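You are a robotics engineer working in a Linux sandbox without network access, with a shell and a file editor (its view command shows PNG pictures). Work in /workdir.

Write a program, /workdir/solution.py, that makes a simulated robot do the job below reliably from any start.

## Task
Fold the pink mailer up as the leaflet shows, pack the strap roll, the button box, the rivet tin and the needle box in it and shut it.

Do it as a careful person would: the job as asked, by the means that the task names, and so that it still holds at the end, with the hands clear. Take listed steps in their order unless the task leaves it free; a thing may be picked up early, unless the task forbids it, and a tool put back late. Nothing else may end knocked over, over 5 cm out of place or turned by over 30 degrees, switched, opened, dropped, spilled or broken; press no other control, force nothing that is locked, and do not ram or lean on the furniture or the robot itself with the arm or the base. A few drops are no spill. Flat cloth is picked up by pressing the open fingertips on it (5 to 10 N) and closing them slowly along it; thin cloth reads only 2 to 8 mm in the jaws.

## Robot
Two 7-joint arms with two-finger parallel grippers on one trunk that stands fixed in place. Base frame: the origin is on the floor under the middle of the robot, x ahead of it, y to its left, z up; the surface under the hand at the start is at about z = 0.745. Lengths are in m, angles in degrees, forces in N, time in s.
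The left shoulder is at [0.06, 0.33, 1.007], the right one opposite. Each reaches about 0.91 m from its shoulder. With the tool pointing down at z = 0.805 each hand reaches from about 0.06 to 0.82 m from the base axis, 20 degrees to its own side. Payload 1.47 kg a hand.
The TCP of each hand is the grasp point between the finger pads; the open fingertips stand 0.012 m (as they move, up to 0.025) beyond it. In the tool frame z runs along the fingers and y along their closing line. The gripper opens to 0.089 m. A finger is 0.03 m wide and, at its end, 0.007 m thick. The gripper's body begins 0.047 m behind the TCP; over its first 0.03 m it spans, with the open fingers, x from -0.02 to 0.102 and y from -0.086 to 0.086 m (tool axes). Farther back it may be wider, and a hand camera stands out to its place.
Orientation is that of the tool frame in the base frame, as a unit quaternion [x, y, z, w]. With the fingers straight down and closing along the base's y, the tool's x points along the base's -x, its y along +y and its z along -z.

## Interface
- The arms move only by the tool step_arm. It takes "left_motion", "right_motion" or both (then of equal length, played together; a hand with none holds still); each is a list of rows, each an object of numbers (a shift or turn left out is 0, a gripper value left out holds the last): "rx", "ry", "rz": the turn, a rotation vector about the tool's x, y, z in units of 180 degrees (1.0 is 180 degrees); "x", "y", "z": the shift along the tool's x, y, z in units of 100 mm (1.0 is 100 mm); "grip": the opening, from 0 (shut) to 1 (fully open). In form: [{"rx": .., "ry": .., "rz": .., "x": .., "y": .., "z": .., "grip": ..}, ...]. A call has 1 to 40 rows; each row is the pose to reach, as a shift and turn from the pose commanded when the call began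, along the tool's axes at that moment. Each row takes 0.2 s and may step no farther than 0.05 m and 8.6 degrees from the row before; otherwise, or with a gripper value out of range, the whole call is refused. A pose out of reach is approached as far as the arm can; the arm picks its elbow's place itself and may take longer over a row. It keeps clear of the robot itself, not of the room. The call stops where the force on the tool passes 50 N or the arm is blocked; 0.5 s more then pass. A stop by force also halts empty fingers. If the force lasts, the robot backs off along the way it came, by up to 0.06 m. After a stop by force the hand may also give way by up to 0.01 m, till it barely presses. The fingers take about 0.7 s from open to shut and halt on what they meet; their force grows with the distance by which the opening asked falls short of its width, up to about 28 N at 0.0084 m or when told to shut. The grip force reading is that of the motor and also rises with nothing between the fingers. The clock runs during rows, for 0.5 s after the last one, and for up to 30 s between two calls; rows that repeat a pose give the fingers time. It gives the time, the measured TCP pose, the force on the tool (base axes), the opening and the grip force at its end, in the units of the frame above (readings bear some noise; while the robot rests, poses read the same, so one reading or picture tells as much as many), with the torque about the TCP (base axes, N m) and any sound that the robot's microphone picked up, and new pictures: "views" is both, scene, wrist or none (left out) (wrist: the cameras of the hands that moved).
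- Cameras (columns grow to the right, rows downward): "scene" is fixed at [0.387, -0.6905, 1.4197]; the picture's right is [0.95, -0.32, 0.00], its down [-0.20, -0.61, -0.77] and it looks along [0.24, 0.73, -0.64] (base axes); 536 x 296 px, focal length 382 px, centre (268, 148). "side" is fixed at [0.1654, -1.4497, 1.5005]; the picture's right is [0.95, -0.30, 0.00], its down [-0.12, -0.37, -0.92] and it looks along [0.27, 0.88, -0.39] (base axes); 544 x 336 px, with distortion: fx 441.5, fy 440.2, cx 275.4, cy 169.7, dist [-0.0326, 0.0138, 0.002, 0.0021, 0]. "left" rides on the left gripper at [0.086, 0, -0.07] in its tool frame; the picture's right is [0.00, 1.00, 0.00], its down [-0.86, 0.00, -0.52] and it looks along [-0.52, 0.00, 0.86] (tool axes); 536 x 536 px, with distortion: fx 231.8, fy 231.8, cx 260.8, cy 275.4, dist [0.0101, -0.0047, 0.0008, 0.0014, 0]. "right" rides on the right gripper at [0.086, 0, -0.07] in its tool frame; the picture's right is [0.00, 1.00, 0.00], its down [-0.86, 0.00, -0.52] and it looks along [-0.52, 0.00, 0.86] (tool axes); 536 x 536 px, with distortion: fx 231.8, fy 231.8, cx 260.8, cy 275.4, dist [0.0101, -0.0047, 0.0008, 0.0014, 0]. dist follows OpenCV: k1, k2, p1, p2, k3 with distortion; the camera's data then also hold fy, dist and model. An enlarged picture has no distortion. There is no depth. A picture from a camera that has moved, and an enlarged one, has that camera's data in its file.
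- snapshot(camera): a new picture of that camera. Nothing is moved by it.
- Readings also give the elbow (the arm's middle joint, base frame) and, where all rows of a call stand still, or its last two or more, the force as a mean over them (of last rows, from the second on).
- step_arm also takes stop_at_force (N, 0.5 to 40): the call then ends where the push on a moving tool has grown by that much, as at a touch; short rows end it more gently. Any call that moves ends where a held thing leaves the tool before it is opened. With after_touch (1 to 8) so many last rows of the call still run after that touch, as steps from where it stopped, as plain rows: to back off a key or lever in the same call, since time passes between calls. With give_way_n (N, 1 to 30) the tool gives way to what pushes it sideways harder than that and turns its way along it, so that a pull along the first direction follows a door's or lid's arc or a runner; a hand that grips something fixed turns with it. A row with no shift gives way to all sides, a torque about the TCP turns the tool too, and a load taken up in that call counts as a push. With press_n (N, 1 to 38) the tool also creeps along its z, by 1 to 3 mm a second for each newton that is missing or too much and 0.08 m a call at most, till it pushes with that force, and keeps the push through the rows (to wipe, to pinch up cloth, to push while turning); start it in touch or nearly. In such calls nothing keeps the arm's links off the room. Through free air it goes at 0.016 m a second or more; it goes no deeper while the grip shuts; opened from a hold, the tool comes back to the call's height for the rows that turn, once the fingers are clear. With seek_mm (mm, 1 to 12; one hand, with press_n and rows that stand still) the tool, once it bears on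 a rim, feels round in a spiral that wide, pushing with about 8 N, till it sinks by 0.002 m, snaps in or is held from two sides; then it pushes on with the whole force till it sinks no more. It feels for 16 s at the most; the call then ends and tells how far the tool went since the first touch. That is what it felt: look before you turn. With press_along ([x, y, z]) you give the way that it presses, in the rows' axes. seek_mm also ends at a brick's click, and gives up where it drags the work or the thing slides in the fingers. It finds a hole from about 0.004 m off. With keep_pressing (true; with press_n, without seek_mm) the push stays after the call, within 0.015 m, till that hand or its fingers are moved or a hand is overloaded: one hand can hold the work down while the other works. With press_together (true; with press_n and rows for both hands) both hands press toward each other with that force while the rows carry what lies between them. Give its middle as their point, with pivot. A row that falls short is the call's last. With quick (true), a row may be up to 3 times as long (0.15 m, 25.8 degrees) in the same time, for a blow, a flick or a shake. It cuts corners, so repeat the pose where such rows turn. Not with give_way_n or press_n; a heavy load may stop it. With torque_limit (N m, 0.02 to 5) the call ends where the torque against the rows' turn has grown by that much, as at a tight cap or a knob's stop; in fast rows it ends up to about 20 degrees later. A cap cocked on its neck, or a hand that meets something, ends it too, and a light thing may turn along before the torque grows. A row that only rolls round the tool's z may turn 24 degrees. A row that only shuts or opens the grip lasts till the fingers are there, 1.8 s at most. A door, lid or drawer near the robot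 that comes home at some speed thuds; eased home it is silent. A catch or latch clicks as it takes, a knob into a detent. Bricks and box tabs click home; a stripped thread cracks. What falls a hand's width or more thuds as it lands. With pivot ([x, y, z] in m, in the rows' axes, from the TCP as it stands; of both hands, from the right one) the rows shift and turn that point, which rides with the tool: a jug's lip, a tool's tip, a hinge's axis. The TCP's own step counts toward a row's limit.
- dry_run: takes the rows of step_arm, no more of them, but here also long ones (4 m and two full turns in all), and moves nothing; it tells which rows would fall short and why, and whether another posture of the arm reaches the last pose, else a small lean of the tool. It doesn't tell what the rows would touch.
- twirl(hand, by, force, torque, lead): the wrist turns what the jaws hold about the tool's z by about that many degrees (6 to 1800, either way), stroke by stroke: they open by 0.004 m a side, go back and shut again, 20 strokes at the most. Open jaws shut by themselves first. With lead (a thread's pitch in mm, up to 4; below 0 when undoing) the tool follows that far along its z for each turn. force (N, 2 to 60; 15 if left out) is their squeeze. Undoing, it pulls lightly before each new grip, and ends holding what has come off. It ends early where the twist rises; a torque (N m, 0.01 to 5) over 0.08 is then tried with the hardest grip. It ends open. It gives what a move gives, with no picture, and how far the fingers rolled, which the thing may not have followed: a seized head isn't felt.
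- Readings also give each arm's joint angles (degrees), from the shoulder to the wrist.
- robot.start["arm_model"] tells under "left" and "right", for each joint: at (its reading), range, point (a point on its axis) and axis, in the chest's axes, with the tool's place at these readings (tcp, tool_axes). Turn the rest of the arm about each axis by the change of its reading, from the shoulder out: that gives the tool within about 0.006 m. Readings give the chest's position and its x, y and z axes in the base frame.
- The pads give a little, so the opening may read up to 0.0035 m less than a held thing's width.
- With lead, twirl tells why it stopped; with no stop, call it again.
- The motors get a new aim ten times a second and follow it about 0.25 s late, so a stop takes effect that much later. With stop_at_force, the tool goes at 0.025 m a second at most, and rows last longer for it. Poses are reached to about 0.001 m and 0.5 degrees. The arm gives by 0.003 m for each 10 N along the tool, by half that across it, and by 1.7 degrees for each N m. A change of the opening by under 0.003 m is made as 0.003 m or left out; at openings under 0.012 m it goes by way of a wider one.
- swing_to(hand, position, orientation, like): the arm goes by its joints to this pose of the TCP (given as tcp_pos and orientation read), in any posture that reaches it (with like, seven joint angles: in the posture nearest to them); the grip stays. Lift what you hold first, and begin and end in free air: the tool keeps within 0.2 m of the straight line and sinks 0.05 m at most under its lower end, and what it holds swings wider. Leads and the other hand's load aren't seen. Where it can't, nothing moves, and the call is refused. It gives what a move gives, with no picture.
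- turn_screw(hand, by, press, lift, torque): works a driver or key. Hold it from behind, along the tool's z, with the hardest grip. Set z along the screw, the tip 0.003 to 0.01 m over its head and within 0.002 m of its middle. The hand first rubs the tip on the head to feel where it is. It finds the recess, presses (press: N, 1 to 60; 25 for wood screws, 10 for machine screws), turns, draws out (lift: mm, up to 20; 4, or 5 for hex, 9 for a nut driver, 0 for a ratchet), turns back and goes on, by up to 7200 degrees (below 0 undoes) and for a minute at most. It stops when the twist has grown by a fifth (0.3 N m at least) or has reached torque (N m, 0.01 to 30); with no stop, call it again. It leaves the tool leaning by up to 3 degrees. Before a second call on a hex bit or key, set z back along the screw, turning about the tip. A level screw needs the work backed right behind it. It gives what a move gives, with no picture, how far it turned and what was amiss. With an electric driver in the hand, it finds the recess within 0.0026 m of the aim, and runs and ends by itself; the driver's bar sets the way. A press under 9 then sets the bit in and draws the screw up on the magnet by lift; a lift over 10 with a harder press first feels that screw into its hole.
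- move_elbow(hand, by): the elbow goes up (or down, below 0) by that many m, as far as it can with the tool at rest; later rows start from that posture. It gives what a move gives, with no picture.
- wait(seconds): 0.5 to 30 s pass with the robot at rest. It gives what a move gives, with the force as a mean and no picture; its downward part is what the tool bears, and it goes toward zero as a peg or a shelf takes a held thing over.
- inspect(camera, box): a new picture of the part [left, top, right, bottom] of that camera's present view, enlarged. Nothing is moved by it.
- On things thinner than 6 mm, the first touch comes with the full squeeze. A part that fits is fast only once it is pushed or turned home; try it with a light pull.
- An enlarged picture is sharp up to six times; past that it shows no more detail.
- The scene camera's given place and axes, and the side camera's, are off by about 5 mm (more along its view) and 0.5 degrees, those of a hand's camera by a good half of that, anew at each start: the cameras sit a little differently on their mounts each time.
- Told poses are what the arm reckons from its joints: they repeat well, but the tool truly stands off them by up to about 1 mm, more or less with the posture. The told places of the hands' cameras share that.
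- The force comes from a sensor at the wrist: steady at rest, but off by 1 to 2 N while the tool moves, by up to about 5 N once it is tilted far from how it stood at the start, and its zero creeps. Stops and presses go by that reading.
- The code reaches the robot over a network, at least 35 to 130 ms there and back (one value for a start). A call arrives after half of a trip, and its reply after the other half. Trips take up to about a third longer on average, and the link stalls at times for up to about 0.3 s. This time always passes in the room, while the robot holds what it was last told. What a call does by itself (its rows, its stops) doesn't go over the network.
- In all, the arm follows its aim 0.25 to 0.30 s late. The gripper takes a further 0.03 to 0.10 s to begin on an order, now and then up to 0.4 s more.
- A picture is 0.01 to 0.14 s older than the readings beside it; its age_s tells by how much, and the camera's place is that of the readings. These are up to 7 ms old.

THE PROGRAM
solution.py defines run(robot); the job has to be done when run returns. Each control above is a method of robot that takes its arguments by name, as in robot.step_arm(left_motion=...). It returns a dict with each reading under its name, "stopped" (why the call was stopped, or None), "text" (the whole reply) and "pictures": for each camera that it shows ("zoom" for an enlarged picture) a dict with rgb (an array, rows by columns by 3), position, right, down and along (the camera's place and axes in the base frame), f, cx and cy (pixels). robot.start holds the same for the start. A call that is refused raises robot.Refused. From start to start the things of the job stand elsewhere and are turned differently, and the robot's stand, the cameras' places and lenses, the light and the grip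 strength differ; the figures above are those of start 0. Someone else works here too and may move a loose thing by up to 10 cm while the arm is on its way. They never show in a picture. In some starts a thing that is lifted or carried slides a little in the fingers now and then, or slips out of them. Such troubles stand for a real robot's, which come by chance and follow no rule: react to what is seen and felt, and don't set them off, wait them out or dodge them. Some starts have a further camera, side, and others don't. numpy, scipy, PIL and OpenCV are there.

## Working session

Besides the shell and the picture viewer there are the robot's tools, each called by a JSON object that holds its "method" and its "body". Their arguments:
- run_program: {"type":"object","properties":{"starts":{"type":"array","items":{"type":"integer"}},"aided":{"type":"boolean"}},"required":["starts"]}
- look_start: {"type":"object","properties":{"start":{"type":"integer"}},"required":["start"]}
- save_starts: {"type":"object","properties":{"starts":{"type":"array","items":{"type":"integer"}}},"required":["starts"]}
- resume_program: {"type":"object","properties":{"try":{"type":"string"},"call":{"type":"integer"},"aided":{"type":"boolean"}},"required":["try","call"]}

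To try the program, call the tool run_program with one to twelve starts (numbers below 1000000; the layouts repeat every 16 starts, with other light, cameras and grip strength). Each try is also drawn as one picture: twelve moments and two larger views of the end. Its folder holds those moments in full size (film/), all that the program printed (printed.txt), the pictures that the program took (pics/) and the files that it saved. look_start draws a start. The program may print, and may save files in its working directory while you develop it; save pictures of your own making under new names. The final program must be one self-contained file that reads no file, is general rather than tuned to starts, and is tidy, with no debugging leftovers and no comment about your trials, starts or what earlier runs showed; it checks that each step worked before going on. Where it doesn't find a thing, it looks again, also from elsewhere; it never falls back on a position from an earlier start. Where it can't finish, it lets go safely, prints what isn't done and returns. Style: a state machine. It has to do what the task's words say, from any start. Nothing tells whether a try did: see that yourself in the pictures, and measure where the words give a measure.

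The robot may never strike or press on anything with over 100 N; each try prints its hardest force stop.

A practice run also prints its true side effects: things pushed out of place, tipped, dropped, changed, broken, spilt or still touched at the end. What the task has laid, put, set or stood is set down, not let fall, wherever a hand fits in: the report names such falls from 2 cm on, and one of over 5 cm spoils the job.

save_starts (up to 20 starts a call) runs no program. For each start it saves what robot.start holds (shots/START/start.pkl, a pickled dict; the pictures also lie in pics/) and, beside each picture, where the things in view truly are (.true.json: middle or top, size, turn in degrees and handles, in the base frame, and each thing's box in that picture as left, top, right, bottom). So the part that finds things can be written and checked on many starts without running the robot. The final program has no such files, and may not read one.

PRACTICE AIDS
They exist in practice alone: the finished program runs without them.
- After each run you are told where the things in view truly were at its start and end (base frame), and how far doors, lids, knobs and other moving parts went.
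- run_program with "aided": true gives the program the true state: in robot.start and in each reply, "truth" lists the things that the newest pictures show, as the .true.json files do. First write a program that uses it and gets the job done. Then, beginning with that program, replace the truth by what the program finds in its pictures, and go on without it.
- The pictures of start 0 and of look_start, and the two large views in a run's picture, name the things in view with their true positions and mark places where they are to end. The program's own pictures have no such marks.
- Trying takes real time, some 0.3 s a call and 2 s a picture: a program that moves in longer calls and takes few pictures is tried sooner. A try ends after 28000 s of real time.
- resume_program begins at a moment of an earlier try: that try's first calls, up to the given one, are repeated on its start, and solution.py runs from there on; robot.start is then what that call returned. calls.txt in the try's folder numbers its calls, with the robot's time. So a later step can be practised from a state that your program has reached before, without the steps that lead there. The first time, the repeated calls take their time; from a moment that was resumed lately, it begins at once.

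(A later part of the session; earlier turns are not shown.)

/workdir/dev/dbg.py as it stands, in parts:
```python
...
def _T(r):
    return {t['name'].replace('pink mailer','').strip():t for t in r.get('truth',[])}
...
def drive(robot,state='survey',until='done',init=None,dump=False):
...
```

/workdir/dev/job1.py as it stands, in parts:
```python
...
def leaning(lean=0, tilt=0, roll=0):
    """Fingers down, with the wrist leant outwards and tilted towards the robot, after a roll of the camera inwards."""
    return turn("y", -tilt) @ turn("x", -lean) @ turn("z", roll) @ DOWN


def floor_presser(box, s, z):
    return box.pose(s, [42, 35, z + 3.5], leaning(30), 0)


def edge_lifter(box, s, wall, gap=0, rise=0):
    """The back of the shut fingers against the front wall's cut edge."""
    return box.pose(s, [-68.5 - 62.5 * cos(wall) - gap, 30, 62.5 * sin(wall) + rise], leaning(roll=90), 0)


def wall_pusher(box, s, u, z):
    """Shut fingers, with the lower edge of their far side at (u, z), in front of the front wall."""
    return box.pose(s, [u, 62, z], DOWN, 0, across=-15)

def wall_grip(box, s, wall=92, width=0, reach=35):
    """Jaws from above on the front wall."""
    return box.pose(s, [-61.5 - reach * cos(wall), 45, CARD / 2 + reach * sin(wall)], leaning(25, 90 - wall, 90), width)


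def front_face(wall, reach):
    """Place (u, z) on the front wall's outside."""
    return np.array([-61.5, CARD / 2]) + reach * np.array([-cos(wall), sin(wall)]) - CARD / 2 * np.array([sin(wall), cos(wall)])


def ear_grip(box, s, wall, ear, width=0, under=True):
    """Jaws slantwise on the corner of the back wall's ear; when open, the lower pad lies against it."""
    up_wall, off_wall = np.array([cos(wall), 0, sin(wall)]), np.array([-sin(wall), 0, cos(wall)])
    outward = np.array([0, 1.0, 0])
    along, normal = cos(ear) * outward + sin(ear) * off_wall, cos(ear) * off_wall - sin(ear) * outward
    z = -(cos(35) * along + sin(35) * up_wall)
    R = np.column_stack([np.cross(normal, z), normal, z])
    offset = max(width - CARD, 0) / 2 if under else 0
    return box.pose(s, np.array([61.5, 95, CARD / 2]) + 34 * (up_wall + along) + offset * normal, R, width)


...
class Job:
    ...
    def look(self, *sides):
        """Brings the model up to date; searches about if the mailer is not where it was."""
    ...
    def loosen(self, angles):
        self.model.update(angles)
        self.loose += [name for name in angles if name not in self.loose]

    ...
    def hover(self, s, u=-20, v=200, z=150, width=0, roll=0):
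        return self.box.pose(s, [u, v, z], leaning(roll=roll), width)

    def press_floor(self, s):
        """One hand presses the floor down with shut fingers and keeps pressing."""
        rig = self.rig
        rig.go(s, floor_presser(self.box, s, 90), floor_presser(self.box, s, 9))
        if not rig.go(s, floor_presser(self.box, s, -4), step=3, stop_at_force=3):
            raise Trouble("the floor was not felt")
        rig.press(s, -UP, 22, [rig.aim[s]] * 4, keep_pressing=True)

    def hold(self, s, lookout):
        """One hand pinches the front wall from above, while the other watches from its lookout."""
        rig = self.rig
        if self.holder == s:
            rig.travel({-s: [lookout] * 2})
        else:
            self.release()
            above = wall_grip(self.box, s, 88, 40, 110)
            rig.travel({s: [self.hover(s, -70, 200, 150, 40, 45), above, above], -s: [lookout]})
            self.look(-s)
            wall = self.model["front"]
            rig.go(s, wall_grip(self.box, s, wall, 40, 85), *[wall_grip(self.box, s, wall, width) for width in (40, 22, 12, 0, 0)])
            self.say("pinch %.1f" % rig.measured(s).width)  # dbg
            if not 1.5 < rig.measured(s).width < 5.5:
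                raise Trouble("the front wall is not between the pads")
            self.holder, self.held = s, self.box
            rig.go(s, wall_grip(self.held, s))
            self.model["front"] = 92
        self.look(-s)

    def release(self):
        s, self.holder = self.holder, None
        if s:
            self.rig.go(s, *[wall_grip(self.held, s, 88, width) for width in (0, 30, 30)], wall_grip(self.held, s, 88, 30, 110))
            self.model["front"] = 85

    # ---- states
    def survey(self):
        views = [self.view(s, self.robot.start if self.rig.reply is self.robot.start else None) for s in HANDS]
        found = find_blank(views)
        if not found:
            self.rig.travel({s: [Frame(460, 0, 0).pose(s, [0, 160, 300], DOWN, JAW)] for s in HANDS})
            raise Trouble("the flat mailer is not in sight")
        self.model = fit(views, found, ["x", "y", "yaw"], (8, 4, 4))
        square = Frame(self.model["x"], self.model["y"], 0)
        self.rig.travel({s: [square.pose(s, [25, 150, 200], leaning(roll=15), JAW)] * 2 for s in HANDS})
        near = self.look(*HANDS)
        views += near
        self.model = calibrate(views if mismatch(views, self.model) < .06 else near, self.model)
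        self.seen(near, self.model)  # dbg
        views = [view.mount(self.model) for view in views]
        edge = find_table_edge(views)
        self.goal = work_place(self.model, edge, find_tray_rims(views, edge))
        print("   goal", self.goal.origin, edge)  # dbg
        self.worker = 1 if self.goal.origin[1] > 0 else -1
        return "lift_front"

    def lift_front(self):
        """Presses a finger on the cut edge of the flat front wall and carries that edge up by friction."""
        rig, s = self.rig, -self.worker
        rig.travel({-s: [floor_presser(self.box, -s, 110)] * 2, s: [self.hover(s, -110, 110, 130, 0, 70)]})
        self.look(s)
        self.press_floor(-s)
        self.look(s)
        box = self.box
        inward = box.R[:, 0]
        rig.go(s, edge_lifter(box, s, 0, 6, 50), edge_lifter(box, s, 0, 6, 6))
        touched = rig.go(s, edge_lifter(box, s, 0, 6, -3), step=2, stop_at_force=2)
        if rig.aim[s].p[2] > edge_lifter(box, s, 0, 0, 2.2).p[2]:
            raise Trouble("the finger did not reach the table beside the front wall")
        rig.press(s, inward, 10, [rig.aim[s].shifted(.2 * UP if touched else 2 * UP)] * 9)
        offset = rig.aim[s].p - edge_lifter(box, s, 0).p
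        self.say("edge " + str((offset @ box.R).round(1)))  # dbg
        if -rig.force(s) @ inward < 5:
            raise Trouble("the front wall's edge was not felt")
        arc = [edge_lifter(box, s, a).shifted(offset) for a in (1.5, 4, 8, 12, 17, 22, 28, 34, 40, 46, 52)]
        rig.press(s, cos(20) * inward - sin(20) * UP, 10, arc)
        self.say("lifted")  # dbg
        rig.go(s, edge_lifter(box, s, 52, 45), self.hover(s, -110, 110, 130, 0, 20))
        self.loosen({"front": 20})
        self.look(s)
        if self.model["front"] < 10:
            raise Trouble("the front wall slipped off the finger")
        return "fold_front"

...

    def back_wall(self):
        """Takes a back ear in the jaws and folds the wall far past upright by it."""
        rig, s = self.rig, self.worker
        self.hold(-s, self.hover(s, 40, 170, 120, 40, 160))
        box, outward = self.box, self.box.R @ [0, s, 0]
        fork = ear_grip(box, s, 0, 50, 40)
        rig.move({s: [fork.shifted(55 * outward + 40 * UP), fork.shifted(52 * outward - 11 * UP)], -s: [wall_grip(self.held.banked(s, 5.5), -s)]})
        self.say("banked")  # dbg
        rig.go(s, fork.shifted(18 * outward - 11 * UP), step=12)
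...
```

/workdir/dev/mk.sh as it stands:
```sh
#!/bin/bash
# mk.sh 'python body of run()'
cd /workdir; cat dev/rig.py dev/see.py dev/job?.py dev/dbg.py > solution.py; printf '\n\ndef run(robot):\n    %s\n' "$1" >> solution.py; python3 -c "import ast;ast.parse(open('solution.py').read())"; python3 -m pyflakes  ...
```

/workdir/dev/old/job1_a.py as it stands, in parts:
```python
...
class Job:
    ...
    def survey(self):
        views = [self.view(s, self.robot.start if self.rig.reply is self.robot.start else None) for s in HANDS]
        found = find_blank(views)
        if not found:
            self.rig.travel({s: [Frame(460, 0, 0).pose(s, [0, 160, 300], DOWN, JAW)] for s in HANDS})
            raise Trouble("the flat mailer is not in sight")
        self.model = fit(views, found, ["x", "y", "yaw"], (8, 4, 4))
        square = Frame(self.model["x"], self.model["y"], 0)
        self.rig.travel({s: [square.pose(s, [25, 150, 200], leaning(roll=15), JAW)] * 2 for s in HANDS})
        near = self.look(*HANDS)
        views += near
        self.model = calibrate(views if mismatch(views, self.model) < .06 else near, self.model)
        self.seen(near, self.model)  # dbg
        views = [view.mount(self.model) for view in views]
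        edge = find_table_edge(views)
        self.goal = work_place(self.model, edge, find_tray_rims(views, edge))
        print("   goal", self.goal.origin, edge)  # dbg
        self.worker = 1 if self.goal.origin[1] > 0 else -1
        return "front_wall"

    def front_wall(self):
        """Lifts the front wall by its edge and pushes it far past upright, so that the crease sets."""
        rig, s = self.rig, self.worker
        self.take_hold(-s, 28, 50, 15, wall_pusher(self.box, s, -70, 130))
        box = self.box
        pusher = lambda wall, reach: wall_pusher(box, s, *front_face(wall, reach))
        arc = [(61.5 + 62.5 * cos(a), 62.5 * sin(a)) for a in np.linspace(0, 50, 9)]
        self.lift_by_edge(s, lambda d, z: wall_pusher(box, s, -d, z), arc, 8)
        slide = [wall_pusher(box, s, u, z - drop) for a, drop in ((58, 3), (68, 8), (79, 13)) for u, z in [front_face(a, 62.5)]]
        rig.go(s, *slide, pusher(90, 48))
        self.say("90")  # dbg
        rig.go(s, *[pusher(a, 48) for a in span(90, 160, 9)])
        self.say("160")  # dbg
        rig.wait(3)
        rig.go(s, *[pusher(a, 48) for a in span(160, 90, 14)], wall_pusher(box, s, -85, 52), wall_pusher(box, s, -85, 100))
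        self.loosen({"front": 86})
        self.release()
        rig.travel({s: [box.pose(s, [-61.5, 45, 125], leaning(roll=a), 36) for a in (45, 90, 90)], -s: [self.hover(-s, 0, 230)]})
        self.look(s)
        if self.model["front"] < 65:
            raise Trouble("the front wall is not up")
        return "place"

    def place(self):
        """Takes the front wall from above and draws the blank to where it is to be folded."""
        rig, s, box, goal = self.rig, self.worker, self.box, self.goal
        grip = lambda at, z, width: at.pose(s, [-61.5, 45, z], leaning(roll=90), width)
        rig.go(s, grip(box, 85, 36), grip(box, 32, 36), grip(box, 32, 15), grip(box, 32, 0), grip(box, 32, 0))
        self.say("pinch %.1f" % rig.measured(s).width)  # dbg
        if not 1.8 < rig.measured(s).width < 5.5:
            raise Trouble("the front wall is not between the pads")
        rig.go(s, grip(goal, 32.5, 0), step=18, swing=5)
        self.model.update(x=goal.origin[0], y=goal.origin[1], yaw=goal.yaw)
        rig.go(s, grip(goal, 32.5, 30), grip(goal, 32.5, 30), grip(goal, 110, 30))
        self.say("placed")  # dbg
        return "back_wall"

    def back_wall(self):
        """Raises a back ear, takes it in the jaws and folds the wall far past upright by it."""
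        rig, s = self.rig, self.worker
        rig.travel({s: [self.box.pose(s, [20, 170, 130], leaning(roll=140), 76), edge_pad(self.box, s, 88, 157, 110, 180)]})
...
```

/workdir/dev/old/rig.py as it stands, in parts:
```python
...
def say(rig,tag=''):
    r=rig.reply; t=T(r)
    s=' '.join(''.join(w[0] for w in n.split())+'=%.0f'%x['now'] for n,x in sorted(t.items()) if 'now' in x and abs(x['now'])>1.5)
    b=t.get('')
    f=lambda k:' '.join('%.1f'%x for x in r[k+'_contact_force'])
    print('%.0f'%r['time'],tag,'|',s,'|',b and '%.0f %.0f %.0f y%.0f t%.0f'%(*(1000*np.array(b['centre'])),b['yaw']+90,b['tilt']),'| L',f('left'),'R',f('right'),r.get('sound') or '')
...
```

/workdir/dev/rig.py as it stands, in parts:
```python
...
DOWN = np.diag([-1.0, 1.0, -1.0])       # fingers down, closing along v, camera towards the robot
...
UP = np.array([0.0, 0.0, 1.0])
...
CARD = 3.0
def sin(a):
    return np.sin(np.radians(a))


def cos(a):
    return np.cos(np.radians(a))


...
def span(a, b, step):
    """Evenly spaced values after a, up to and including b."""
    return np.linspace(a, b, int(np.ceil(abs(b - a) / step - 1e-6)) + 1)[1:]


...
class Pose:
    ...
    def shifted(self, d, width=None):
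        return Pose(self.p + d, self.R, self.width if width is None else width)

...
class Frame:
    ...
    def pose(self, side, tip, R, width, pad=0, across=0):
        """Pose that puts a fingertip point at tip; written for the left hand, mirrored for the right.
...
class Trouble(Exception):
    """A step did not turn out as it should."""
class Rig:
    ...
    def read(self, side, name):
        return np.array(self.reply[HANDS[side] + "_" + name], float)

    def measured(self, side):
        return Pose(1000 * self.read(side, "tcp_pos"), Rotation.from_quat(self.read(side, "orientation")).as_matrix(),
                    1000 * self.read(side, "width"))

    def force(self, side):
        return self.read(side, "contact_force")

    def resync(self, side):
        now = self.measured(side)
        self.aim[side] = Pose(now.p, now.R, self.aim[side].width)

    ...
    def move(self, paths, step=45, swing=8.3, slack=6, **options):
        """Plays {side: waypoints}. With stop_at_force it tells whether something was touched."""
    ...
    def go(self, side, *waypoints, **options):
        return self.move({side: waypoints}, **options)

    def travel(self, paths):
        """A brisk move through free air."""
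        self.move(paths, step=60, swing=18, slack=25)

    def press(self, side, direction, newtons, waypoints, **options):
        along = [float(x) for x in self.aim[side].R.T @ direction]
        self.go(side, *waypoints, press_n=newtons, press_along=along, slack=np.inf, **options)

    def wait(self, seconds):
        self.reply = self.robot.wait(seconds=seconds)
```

{"method": "run_program", "body": {"starts": [10,3], "aided": true}}

```text
start 10: the program ran to its end; ended at 25 s after 18 calls; force stops 0; side effects: order box is still touched; picture: runs/025_start10/film.png
truly, at the start (base frame, m): pink mailer middle [0.395, 0.012, 0.746], turned -97.0 degrees; strap roll middle [0.51, 0.338, 0.76], turned -92.0 degrees; pink mailer inside top [0.399, 0.011, 0.748], turned -97.0 degrees; button box middle [0.421, 0.345, 0.759], turned -97.0 degrees; rivet tin middle [0.495, -0.32, 0.759], turned -92.0 degrees; needle box middle [0.406, -0.312, 0.758], turned -97.0 degrees; pink mailer right inner wall middle [0.37, -0.186, 0.746], turned to 0.0 degrees (shut 90.0, open 0.0); pink mailer right wall top middle [0.374, -0.152, 0.746], turned to 0.0 degrees (shut 90.0, open 0.0); pink mailer right back ear middle [0.47, -0.121, 0.746], turned to 0.0 degrees (shut 90.0, open 0.0); pink mailer right outer wall middle [0.378, -0.117, 0.746], turned to 0.0 degrees (shut 90.0, open 0.0); notions tray middle [0.45, -0.316, 0.75], turned -95.0 degrees; pink mailer right lid wing middle [0.565, -0.121, 0.746], turned to 0.0 degrees (shut 90.0, open 0.0); pink mailer right front ear middle [0.288, -0.098, 0.746], turned to -0.0 degrees (shut 90.0, open 0.0); pink mailer left outer wall middle [0.412, 0.141, 0.746], turned to 0.0 degrees (shut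 90.0, open 0.0); pink mailer left front ear middle [0.32, 0.145, 0.746], turned to -0.0 degrees (shut 90.0, open 0.0); pink mailer back wall middle [0.487, 0.0, 0.746], turned to -0.0 degrees (shut 90.0, open 0.0)
truly, at the end (base frame, m): pink mailer middle [0.4, 0.009, 0.746], turned -96.0 degrees; strap roll middle [0.51, 0.338, 0.76], turned -92.0 degrees; pink mailer inside top [0.404, 0.009, 0.748], turned -96.0 degrees; button box middle [0.421, 0.345, 0.759], turned -97.0 degrees; rivet tin middle [0.495, -0.32, 0.759], turned -92.0 degrees; needle box middle [0.406, -0.312, 0.758], turned -97.0 degrees; pink mailer back wall middle [0.493, -0.001, 0.747], turned to 0.1 degrees (shut 90.0, open 0.0); pink mailer left back ear middle [0.504, 0.121, 0.747], turned to 0.0 degrees (shut 90.0, open 0.0); pink mailer left outer wall middle [0.414, 0.139, 0.746], turned to 0.0 degrees (shut 90.0, open 0.0); pink mailer left wall top middle [0.418, 0.173, 0.747], turned to -0.0 degrees (shut 90.0, open 0.0); pink mailer front wall middle [0.308, 0.019, 0.747], turned to 0.5 degrees (shut 90.0, open 0.0); pink mailer lid middle [0.583, -0.01, 0.747], turned to -0.1 degrees (shut 90.0, open 0.0); pink mailer left front ear middle [0.322, 0.141, 0.747], turned to 0.0 degrees (shut 90.0, open 0.0); pink mailer right front ear middle [0.296, -0.102, 0.747], turned to 0.0 degrees (shut 90.0, open 0.0); pink mailer left lid wing middle [0.596, 0.099, 0.747], turned to 0.0 degrees (shut 90.0, open 0.0); pink mailer left inner wall middle [0.421, 0.207, 0.747], turned to -0.0 degrees (shut 90.0, open 0.0)
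truly, parts that move: pink mailer right inner wall turns from 90 (shut) to 0 (open) degrees: 0 at the start, 0 to 0 on the way, 0 at the end; pink mailer right wall top turns from 90 (shut) to 0 (open) degrees: 0 at the start, 0 to 0 on the way, 0 at the end; pink mailer right back ear turns from 90 (shut) to 0 (open) degrees: 0 at the start, 0 to 0 on the way, 0 at the end; pink mailer right outer wall turns from 90 (shut) to 0 (open) degrees: 0 at the start, 0 to 0.2 on the way, 0.2 at the end; pink mailer right lid wing turns from 90 (shut) to 0 (open) degrees: 0 at the start, 0 to 0 on the way, 0 at the end; pink mailer right front ear turns from 90 (shut) to 0 (open) degrees: -0 at the start, -0 to -0 on the way, 0 at the end; pink mailer left outer wall turns from 90 (shut) to 0 (open) degrees: 0 at the start, 0 to 0.1 on the way, 0 at the end; pink mailer left front ear turns from 90 (shut) to 0 (open) degrees: -0 at the start, -0 to -0 on the way, 0 at the end
== survey 0.0
2 SEEN 392.5 10.9 y-7.5  mis 0.00 |  | 395 12 746 y-7 t0 | L 0.3 0.2 0.3 R 0.2 0.2 0.1 
2 SEEN 394.5 11.8 y-7.4  mis 0.00 |  | 395 12 746 y-7 t0 | L 0.3 0.2 0.3 R 0.2 0.2 0.1 
   goal [440.         14.8076921 745.       ] 249.0
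== lift_front 1.6
9 SEEN 393.7 11.1 y-7.3  mis 0.00 |  | 395 12 746 y-7 t0 | L 0.3 0.4 -0.3 R 0.1 0.0 0.2 
13 SEEN 394.0 10.7 y-7.4  mis 0.00 |  | 395 12 746 y-7 t0 | L -3.9 7.0 21.7 R 0.2 -0.1 0.0 
19 edge [ 5.1 -2.1  0.8] |  | 398 10 746 y-7 t0 | L 0.1 4.1 21.0 R -9.0 -2.2 3.0 
22 lifted |  | 400 9 746 y-6 t0 | L 1.1 3.0 20.9 R 0.1 -0.1 -0.3 
24 SEEN 398.1 9.3 y-6.3 f=1 mis 0.00 |  | 400 9 746 y-6 t0 | L 0.9 2.7 22.8 R 0.2 -0.3 0.0 
TROUBLE the front wall slipped off the finger
24  |  | 400 9 746 y-6 t0 | L 0.9 2.7 22.8 R 0.2 -0.3 0.0

start 3: the program ran to its end; ended at 22 s after 18 calls; force stops 0; side effects: order box is still touched; picture: runs/025_start3/film.png
truly, at the start (base frame, m): pink mailer middle [0.449, -0.065, 0.746], turned -57.0 degrees; strap roll middle [0.55, 0.288, 0.76], turned -72.0 degrees; pink mailer inside top [0.453, -0.063, 0.748], turned -57.0 degrees; button box middle [0.463, 0.264, 0.759], turned -77.0 degrees; rivet tin middle [0.552, -0.401, 0.759], turned -74.0 degrees; needle box middle [0.464, -0.421, 0.758], turned -80.0 degrees; pink mailer left back ear middle [0.461, 0.088, 0.746], turned to 0.0 degrees (shut 90.0, open 0.0); pink mailer left inner wall middle [0.342, 0.103, 0.746], turned to 0.0 degrees (shut 90.0, open 0.0); pink mailer left wall top middle [0.361, 0.074, 0.746], turned to 0.0 degrees (shut 90.0, open 0.0); pink mailer left lid wing middle [0.546, 0.128, 0.746], turned to 0.0 degrees (shut 90.0, open 0.0); pink mailer left outer wall middle [0.38, 0.045, 0.746], turned to 0.0 degrees (shut 90.0, open 0.0); trim tray middle [0.507, 0.276, 0.75], turned -74.0 degrees; pink mailer back wall middle [0.528, -0.015, 0.746], turned to -0.0 degrees (shut 90.0, open 0.0); pink mailer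 lid middle [0.605, 0.034, 0.746], turned to -0.0 degrees (shut 90.0, open 0.0); pink mailer left front ear middle [0.306, -0.011, 0.746], turned to -0.0 degrees (shut 90.0, open 0.0); pink mailer right front ear middle [0.438, -0.217, 0.746], turned to -0.0 degrees (shut 90.0, open 0.0)
truly, at the end (base frame, m): pink mailer middle [0.455, -0.061, 0.746], turned -59.0 degrees; strap roll middle [0.55, 0.288, 0.76], turned -72.0 degrees; pink mailer inside top [0.458, -0.059, 0.748], turned -59.0 degrees; button box middle [0.463, 0.264, 0.759], turned -77.0 degrees; rivet tin middle [0.552, -0.401, 0.759], turned -74.0 degrees; needle box middle [0.464, -0.421, 0.758], turned -80.0 degrees; pink mailer back wall middle [0.534, -0.012, 0.746], turned to 0.0 degrees (shut 90.0, open 0.0); pink mailer right back ear middle [0.597, -0.118, 0.747], turned to 0.0 degrees (shut 90.0, open 0.0); pink mailer right outer wall middle [0.523, -0.172, 0.747], turned to 0.1 degrees (shut 90.0, open 0.0); pink mailer right wall top middle [0.541, -0.202, 0.747], turned to -0.0 degrees (shut 90.0, open 0.0); pink mailer front wall middle [0.376, -0.109, 0.747], turned to -0.0 degrees (shut 90.0, open 0.0); pink mailer right front ear middle [0.44, -0.213, 0.747], turned to 0.0 degrees (shut 90.0, open 0.0); pink mailer lid middle [0.612, 0.035, 0.747], turned to -0.0 degrees (shut 90.0, open 0.0); pink mailer left front ear middle [0.313, -0.004, 0.747], turned to 0.0 degrees (shut 90.0, open 0.0); pink mailer right inner wall middle [0.559, -0.231, 0.747], turned to -0.0 degrees (shut 90.0, open 0.0); pink mailer right lid wing middle [0.671, -0.058, 0.747], turned to 0.0 degrees (shut 90.0, open 0.0)
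truly, parts that move: pink mailer left back ear turns from 90 (shut) to 0 (open) degrees: 0 at the start, 0 to 0 on the way, 0 at the end; pink mailer left inner wall turns from 90 (shut) to 0 (open) degrees: 0 at the start, 0 to 0 on the way, 0 at the end; pink mailer left wall top turns from 90 (shut) to 0 (open) degrees: 0 at the start, 0 to 0 on the way, 0 at the end; pink mailer left lid wing turns from 90 (shut) to 0 (open) degrees: 0 at the start, 0 to 0 on the way, 0 at the end; pink mailer left outer wall turns from 90 (shut) to 0 (open) degrees: 0 at the start, 0 to 0.2 on the way, 0.2 at the end; pink mailer back wall turns from 90 (shut) to 0 (open) degrees: -0 at the start, -0 to -0 on the way, 0 at the end; pink mailer lid turns from 90 (shut) to 0 (open) degrees: -0 at the start, -0 to -0 on the way, -0 at the end; pink mailer left front ear turns from 90 (shut) to 0 (open) degrees: -0 at the start, -0 to -0 on the way, 0 at the end
== survey 0.0
2 SEEN 451.5 -64.2 y32.0  mis 0.01 |  | 449 -65 746 y33 t0 | L 0.0 -0.1 -0.1 R 0.6 -0.6 -0.1 
2 SEEN 450.6 -64.9 y32.6  mis 0.00 |  | 449 -65 746 y33 t0 | L 0.0 -0.1 -0.1 R 0.6 -0.6 -0.1 
   goal [440.         -79.85544401 745.        ] 300.0
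== lift_front 1.6
6 SEEN 449.9 -66.7 y32.4  mis 0.00 |  | 449 -65 746 y33 t0 | L 0.0 -0.2 0.1 R 0.6 0.2 0.0 
11 SEEN 451.2 -65.4 y32.8  mis 0.00 |  | 450 -64 746 y33 t0 | L 0.3 0.2 0.2 R -6.1 -6.3 21.4 
16 edge [6.3 1.5 0.9] |  | 454 -62 746 y32 t0 | L -8.2 -3.0 0.8 R 0.8 -1.7 22.0 
19 lifted |  | 455 -61 746 y31 t0 | L 0.0 -0.2 0.2 R 1.5 -1.2 21.7 
22 SEEN 455.2 -61.7 y31.7 f=0 mis 0.00 |  | 455 -61 746 y31 t0 | L -0.2 -0.2 -0.2 R 2.3 -1.2 21.2 
TROUBLE the front wall slipped off the finger
22  |  | 455 -61 746 y31 t0 | L -0.2 -0.2 -0.2 R 2.3 -1.2 21.2
```

```bash
cd /workdir; cat > dev/exp1.py <<'EOF'
def exp(robot):
    job=drive(robot,until='lift_front'); rig=job.rig; s=job.worker
    box=job.box
    H=lambda z: box.pose(-s,[45,35,z+7*sin(25)],leaning(25,roll=170),0)
    rig.travel({-s:[box.pose(-s,[45,150,170],leaning(roll=a),0) for a in(60,120,170)]+[H(110)], s:[box.pose(s,[-110,120,150],DOWN,0)]})
    rig.go(-s,H(90),H(9)); rig.go(-s,H(-4),step=3,stop_at_force=3); rig.press(-s,-UP,22,[rig.aim[-s]]*4,keep_pressing=True)
    job.look(s)
    for name,N in (('pad',7),('pad',10)):
        box=job.box
        F=lambda d,z: box.pose(s,[-d,30,z],leaning(tilt=3.5,roll=90),76,1); inward=box.R[:,0]
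        path=[(61.5+62.5*cos(a),62.5*sin(a)) for a in (0,2,5,8,10,12,14,16,19,22,26,32,40)]; keys=['front wall']
        e=path[0][0]
        rig.travel({s:[F(e+7,70)]})
        rig.go(s,F(e+7,6)); t=rig.go(s,F(e+7,-3),step=2,stop_at_force=2)
        print(name,'touch',t,((rig.aim[s].p-F(e,0).p)@box.R).round(1),(rig.force(s)@box.R).round(1))
        rig.press(s,inward,N,[rig.aim[s].shifted(.2*UP)]*9)
        for k in range(0,13):
            if k:
                d=np.array(path[k])-path[k-1]; D=-d[0]*inward+d[1]*UP; r=(d[1]*inward+d[0]*UP)/np.linalg.norm(d)
                rig.press(s,r,N,[rig.aim[s].shifted(D/2),rig.aim[s].shifted(D)])
            T=_T(rig.reply); a=T.get('front wall',{}).get('now',0); f=-rig.force(s)@box.R
            print('  ',((rig.aim[s].p-F(e,0).p)@box.R).round(1),f.round(1),a,'edge z %.1f ratio %.2f'%(62.5*sin(a),(f[0]*sin(a)+f[2]*cos(a))/(f[0]*cos(a)-f[2]*sin(a))))
            if np.linalg.norm(rig.force(s))<.8: break
        rig.go(s,rig.aim[s].shifted(-45*inward),rig.aim[s].shifted(-45*inward+50*UP))
        job.loosen({'front':5}); job.look(s)
        if job.model['front']>6: break
EOF
cat dev/rig.py dev/see.py dev/job1.py dev/dbg.py dev/exp1.py > solution.py; sed -i 's/^    job=drive(robot,until/    global edge_pad\n    job=drive(robot,until/' solution.py; printf '\n\ndef run(robot):\n    exp(robot)\n' >> solution.py
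```

```text
(no output)
```

{"method": "run_program", "body": {"starts": [10], "aided": true}}

```text
start 10: the program ran to its end; ended at 47 s after 38 calls; force stops 0; side effects: order box is still touched; picture: runs/026_start10/film.png
truly, at the start (base frame, m): pink mailer middle [0.395, 0.012, 0.746], turned -97.0 degrees; strap roll middle [0.51, 0.338, 0.76], turned -92.0 degrees; pink mailer inside top [0.399, 0.011, 0.748], turned -97.0 degrees; button box middle [0.421, 0.345, 0.759], turned -97.0 degrees; rivet tin middle [0.495, -0.32, 0.759], turned -92.0 degrees; needle box middle [0.406, -0.312, 0.758], turned -97.0 degrees; pink mailer right inner wall middle [0.37, -0.186, 0.746], turned to 0.0 degrees (shut 90.0, open 0.0); pink mailer right wall top middle [0.374, -0.152, 0.746], turned to 0.0 degrees (shut 90.0, open 0.0); pink mailer right back ear middle [0.47, -0.121, 0.746], turned to 0.0 degrees (shut 90.0, open 0.0); pink mailer right outer wall middle [0.378, -0.117, 0.746], turned to 0.0 degrees (shut 90.0, open 0.0); notions tray middle [0.45, -0.316, 0.75], turned -95.0 degrees; pink mailer right lid wing middle [0.565, -0.121, 0.746], turned to 0.0 degrees (shut 90.0, open 0.0); pink mailer right front ear middle [0.288, -0.098, 0.746], turned to -0.0 degrees (shut 90.0, open 0.0); pink mailer left outer wall middle [0.412, 0.141, 0.746], turned to 0.0 degrees (shut 90.0, open 0.0); pink mailer left front ear middle [0.32, 0.145, 0.746], turned to -0.0 degrees (shut 90.0, open 0.0); pink mailer back wall middle [0.487, 0.0, 0.746], turned to -0.0 degrees (shut 90.0, open 0.0)
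truly, at the end (base frame, m): pink mailer middle [0.403, 0.013, 0.746], turned -100.0 degrees; strap roll middle [0.51, 0.338, 0.76], turned -92.0 degrees; pink mailer inside top [0.407, 0.012, 0.748], turned -100.0 degrees; button box middle [0.421, 0.345, 0.759], turned -97.0 degrees; rivet tin middle [0.495, -0.32, 0.759], turned -92.0 degrees; needle box middle [0.406, -0.312, 0.758], turned -97.0 degrees; pink mailer back wall middle [0.495, -0.003, 0.746], turned to 0.0 degrees (shut 90.0, open 0.0); pink mailer right back ear middle [0.473, -0.123, 0.747], turned to 0.0 degrees (shut 90.0, open 0.0); pink mailer right outer wall middle [0.381, -0.115, 0.746], turned to 0.0 degrees (shut 90.0, open 0.0); pink mailer front wall middle [0.312, 0.029, 0.749], turned to 4.4 degrees (shut 90.0, open 0.0); pink mailer right wall top middle [0.375, -0.149, 0.747], turned to -0.0 degrees (shut 90.0, open 0.0); pink mailer left front ear middle [0.334, 0.149, 0.749], turned to -0.0 degrees (shut 90.0, open 0.0); pink mailer lid middle [0.585, -0.019, 0.747], turned to -0.0 degrees (shut 90.0, open 0.0); pink mailer right lid wing middle [0.567, -0.127, 0.747], turned to 0.0 degrees (shut 90.0, open 0.0); pink mailer right front ear middle [0.292, -0.092, 0.749], turned to 0.0 degrees (shut 90.0, open 0.0); pink mailer right inner wall middle [0.369, -0.183, 0.747], turned to -0.0 degrees (shut 90.0, open 0.0)
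truly, parts that move: pink mailer right inner wall turns from 90 (shut) to 0 (open) degrees: 0 at the start, 0 to 0 on the way, -0 at the end; pink mailer right wall top turns from 90 (shut) to 0 (open) degrees: 0 at the start, 0 to 0 on the way, -0 at the end; pink mailer right back ear turns from 90 (shut) to 0 (open) degrees: 0 at the start, 0 to 0 on the way, 0 at the end; pink mailer right outer wall turns from 90 (shut) to 0 (open) degrees: 0 at the start, 0 to 0 on the way, 0 at the end; pink mailer right lid wing turns from 90 (shut) to 0 (open) degrees: 0 at the start, 0 to 0 on the way, 0 at the end; pink mailer right front ear turns from 90 (shut) to 0 (open) degrees: -0 at the start, -0 to -0 on the way, 0 at the end; pink mailer left outer wall turns from 90 (shut) to 0 (open) degrees: 0 at the start, 0 to 0.1 on the way, 0.1 at the end; pink mailer left front ear turns from 90 (shut) to 0 (open) degrees: -0 at the start, -0 to -0 on the way, -0 at the end
== survey 0.0
2 SEEN 392.5 10.9 y-7.5  mis 0.00 |  | 395 12 746 y-7 t0 | L 0.0 0.4 0.4 R 0.2 0.0 -0.1 
2 SEEN 394.4 11.9 y-7.5  mis 0.00 |  | 395 12 746 y-7 t0 | L 0.0 0.4 0.4 R 0.2 0.0 -0.1 
   goal [440.         14.8573536 745.       ] 249.0
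13 SEEN 394.2 12.5 y-7.5  mis 0.00 |  | 395 12 746 y-7 t0 | L 0.4 0.0 0.0 R -5.8 -3.9 22.8 
pad touch True [-6.9 -0.8  0.6] [-0.1 -0.1  0.7]
   [4.  0.2 0. ] [ 6.2 -1.7 -1.8] -0.0 edge z -0.0 ratio -0.29
   [4.  0.6 1.2] [ 5.5 -1.5  0.2] 1.1 edge z 1.2 ratio 0.06
   [4.9 0.9 3.4] [ 6.4 -3.   0.9] 3.1 edge z 3.4 ratio 0.20
   [5.7 1.5 6.8] [ 6.6 -2.5  1.1] 6.1 edge z 6.6 ratio 0.28
   [6.4 1.5 8.6] [ 7.3 -3.5  1.3] 7.6 edge z 8.3 ratio 0.32
   [ 6.9  1.5 10.3] [ 6.1 -2.7  1.7] 9.0 edge z 9.8 ratio 0.46
   [12.6 -1.4 16.1] [-2.2  0.4 -1.4] -0.0 edge z -0.0 ratio 0.64
   [18.6 -1.  15.6] [-0.3  0.1  0.1] -0.0 edge z -0.0 ratio -0.32
28 SEEN 398.5 11.2 y-8.6 f=-0 mis 0.00 |  | 399 13 746 y-8 t0 | L 0.2 0.2 -0.3 R -1.7 -3.3 22.5 
pad touch True [-7.1 -0.8  0.6] [0.7 0.  0.7]
   [ 3.2  0.3 -0.7] [ 9.7 -2.2 -3.3] -0.0 edge z -0.0 ratio -0.34
   [3.6 1.2 0. ] [ 7.7 -2.6  0. ] 0.3 edge z 0.3 ratio 0.01
   [4.5 1.5 3.1] [ 8.3 -3.2  0.8] 3.2 edge z 3.5 ratio 0.15
   [5.2 2.1 5.2] [ 8.7 -2.6  1.1] 5.1 edge z 5.6 ratio 0.22
   [6.1 2.3 7. ] [ 9.8 -3.8  1. ] 6.9 edge z 7.5 ratio 0.23
   [6.5 2.4 9.6] [ 9.4 -3.3  1.2] 9.1 edge z 9.9 ratio 0.29
   [ 7.1  2.5 11.7] [ 9.5 -3.3  1.5] 11.1 edge z 12.0 ratio 0.37
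   [ 7.3  2.4 12.9] [10.4 -4.4  1.4] 12.3 edge z 13.3 ratio 0.36
   [ 8.7  2.8 15.9] [11.5 -4.   1.3] 15.1 edge z 16.3 ratio 0.39
   [10.1  2.5 18.8] [10.8 -3.8  0.7] 17.3 edge z 18.6 ratio 0.38
   [12.1  2.3 23.6] [11.1 -4.5  0.3] 21.8 edge z 23.2 ratio 0.43
   [21.9 -0.3 33. ] [-0.2  0.1  0.1] 4.4 edge z 4.8 ratio -0.38
47 SEEN 402.4 12.0 y-10.1 f=4 mis 0.00 | f=4 | 403 13 746 y-10 t0 | L 0.4 0.1 -0.3 R 1.7 -2.8 22.3
```

```bash
cd /workdir; python3 - <<'EOF'
p='/workdir/dev/job1.py'; s=open(p).read()
a=s.index('def floor_presser'); b=s.index('def wall_grip')
s=s[:a]+'''def floor_presser(box, s, z):
    return box.pose(s, [45, -10, z + 3.5], leaning(30, roll=180), 0)


def wall_lifter(box, s, wall, gap=0, rise=0):
    """The near pad of the open jaws against the front wall's edge."""
    v, lean, width = (np.interp(wall, [45, 88], ends) for ends in ([28, 45], [0, 25], [76, 30]))
    return box.pose(s, [-61.5 - 62.5 * cos(wall) - CARD / 2 * sin(wall) - gap, v, 62.5 * sin(wall) + rise], leaning(lean, 3.5, 90), width, 1)


'''+s[b:]
a=s.index('def front_face'); b=s.index('def ear_grip')
s=s[:a]+s[b:]
a=s.index('    def lift_front'); b=s.index('    def back_wall')
s=s[:a]+'''    def front_wall(self):
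        """Raises the front wall while the other hand holds the floor down, and takes it in the jaws."""
        rig, s = self.rig, -self.worker
        rig.travel({-s: [self.hover(-s, 45, 170, 170, 0, a) for a in (60, 120)] + [floor_presser(self.box, -s, 110)] * 2,
                    s: [self.hover(s, -100, 110, 130, 76, 70)]})
        self.loosen({"front": self.model.get("front", 0)})
        self.look(s)
        self.press_floor(-s)
        self.look(s)
        for _ in range(4):
            if self.model["front"] < 14:
                self.lift_edge(s)
                self.look(s)
        if self.model["front"] < 14:
            raise Trouble("the front wall keeps slipping off the finger")
        box, wall = self.box, self.model["front"]
        depth = lambda a: np.interp(a, [wall, wall + 15, 88], [min(16, 62.5 * sin(wall) - 3), 16, 26])
        rig.go(s, wall_lifter(box, s, wall, 9, 25), wall_lifter(box, s, wall, 9, -depth(wall)), wall_lifter(box, s, wall, 0, -depth(wall)),
               *[wall_lifter(box, s, a, 0, -depth(a)) for a in span(wall, 88, 6)])
        self.say("88")  # dbg
        self.pinch_front(s, 88)
        rig.resync(-s)
        rig.go(-s, rig.aim[-s].shifted(90 * UP + 60 * s * -box.R[:, 1]))
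        self.look(-s)
        return "place"

    def lift_edge(self, s):
        """Presses a pad on the cut edge of the front wall and carries that edge up by friction, so that the crease begins to set."""
        rig, box, wall = self.rig, self.box, max(self.model["front"], 0)
        inward, sideways = box.R[:, 0], box.R[:, 1]
        rig.go(s, wall_lifter(box, s, 0, 6, 50), wall_lifter(box, s, 0, 6, 6))
        touched = rig.go(s, wall_lifter(box, s, 0, 6, -3), step=2, stop_at_force=2)
        if rig.aim[s].p[2] > wall_lifter(box, s, 0, 0, 2.2).p[2]:
            raise Trouble("the finger did not reach the table beside the front wall")
        rig.press(s, inward, 12, [rig.aim[s].shifted(.2 * UP if touched else 2 * UP)] * 9)
        self.say("edge " + str(((rig.aim[s].p - wall_lifter(box, s, 0).p) @ box.R).round(1)) + str((rig.force(s) @ box.R).round(1)))  # dbg
        if -rig.force(s) @ inward < 5:
            raise Trouble("the front wall's edge was not felt")
        for angles in ([1, 3, 5, 7.5, 10], [12.5, 15, 17.5, 20, 23, 26], [30, 34, 38, 42, 46, 50]):
            angles = [a for a in angles if a > wall]
            if angles and np.linalg.norm(rig.force(s)) > 3:
                drift = .5 * (rig.force(s) @ sideways) * sideways
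                offset = rig.aim[s].p + drift - wall_lifter(box, s, wall).p
                middle, wall = (wall + angles[-1]) / 2, angles[-1]
                rig.press(s, cos(middle) * inward - sin(middle) * UP, 12, [wall_lifter(box, s, a).shifted(offset) for a in angles])
                self.say("lifted " + str((rig.force(s) @ box.R).round(1)))  # dbg
        rig.go(s, rig.aim[s].shifted(-45 * inward), self.hover(s, -100, 70, 110, 76, 90))
        self.model["front"] = 15

    def place(self):
        """Draws the blank by its front wall to where it is to be folded, and bends that wall far past upright."""
        rig, s = self.rig, -self.worker
        self.hold(s, self.hover(-s, 40, 200, 150, 0, 170))
        rig.move({s: [wall_grip(self.goal, s)], -s: [self.goal.pose(-s, [40, 230, 150], leaning(roll=170), 40)]}, step=20, swing=5)
        self.held = self.goal
        self.model.update(x=self.goal.origin[0], y=self.goal.origin[1], yaw=self.goal.yaw)
        rig.go(s, *[wall_grip(self.held, s, a) for a in span(92, 132, 6)], slack=12)
        self.say("over " + str(rig.read(s, "joint angles")))  # dbg
        rig.wait(4)
        rig.go(s, *[wall_grip(self.held, s, a) for a in span(132, 92, 8)])
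        return "back_wall"

'''+s[b:]
s=s.replace('return "lift_front"','return "front_wall"')
a=s.index('            wall = self.model["front"]\n            rig.go(s, wall_grip(self.box, s, wall, 40, 85)'); b=s.index('    def release')
s=s[:a]+'''            wall = self.model["front"]
            rig.go(s, wall_grip(self.box, s, wall, 40, 85), wall_grip(self.box, s, wall, 40))
            self.pinch_front(s, wall)
        self.look(-s)

    def pinch_front(self, s, wall):
        rig = self.rig
        rig.go(s, *[wall_grip(self.box, s, wall, width) for width in (22, 12, 0, 0)])
        self.say("pinch %.1f" % rig.measured(s).width)  # dbg
        if not 1.5 < rig.measured(s).width < 5.5:
            raise Trouble("the front wall is not between the pads")
        self.holder, self.held = s, self.box
        rig.go(s, wall_grip(self.held, s))
        self.model["front"] = 92

'''+s[b:]
s=s.replace("wall_grip(self.held, s, 88, width) for width in (0, 30, 30)], wall_grip(self.held, s, 88, 30, 110))","wall_grip(self.held, s, 82, width) for width in (0, 34, 34)], wall_grip(self.held, s, 82, 34, 110))").replace('self.model["front"] = 85','self.model["front"] = 78')
open(p,'w').write(s)
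EOF
dev/mk.sh "drive(robot,until='ears')"
```

```text
(no output)
```

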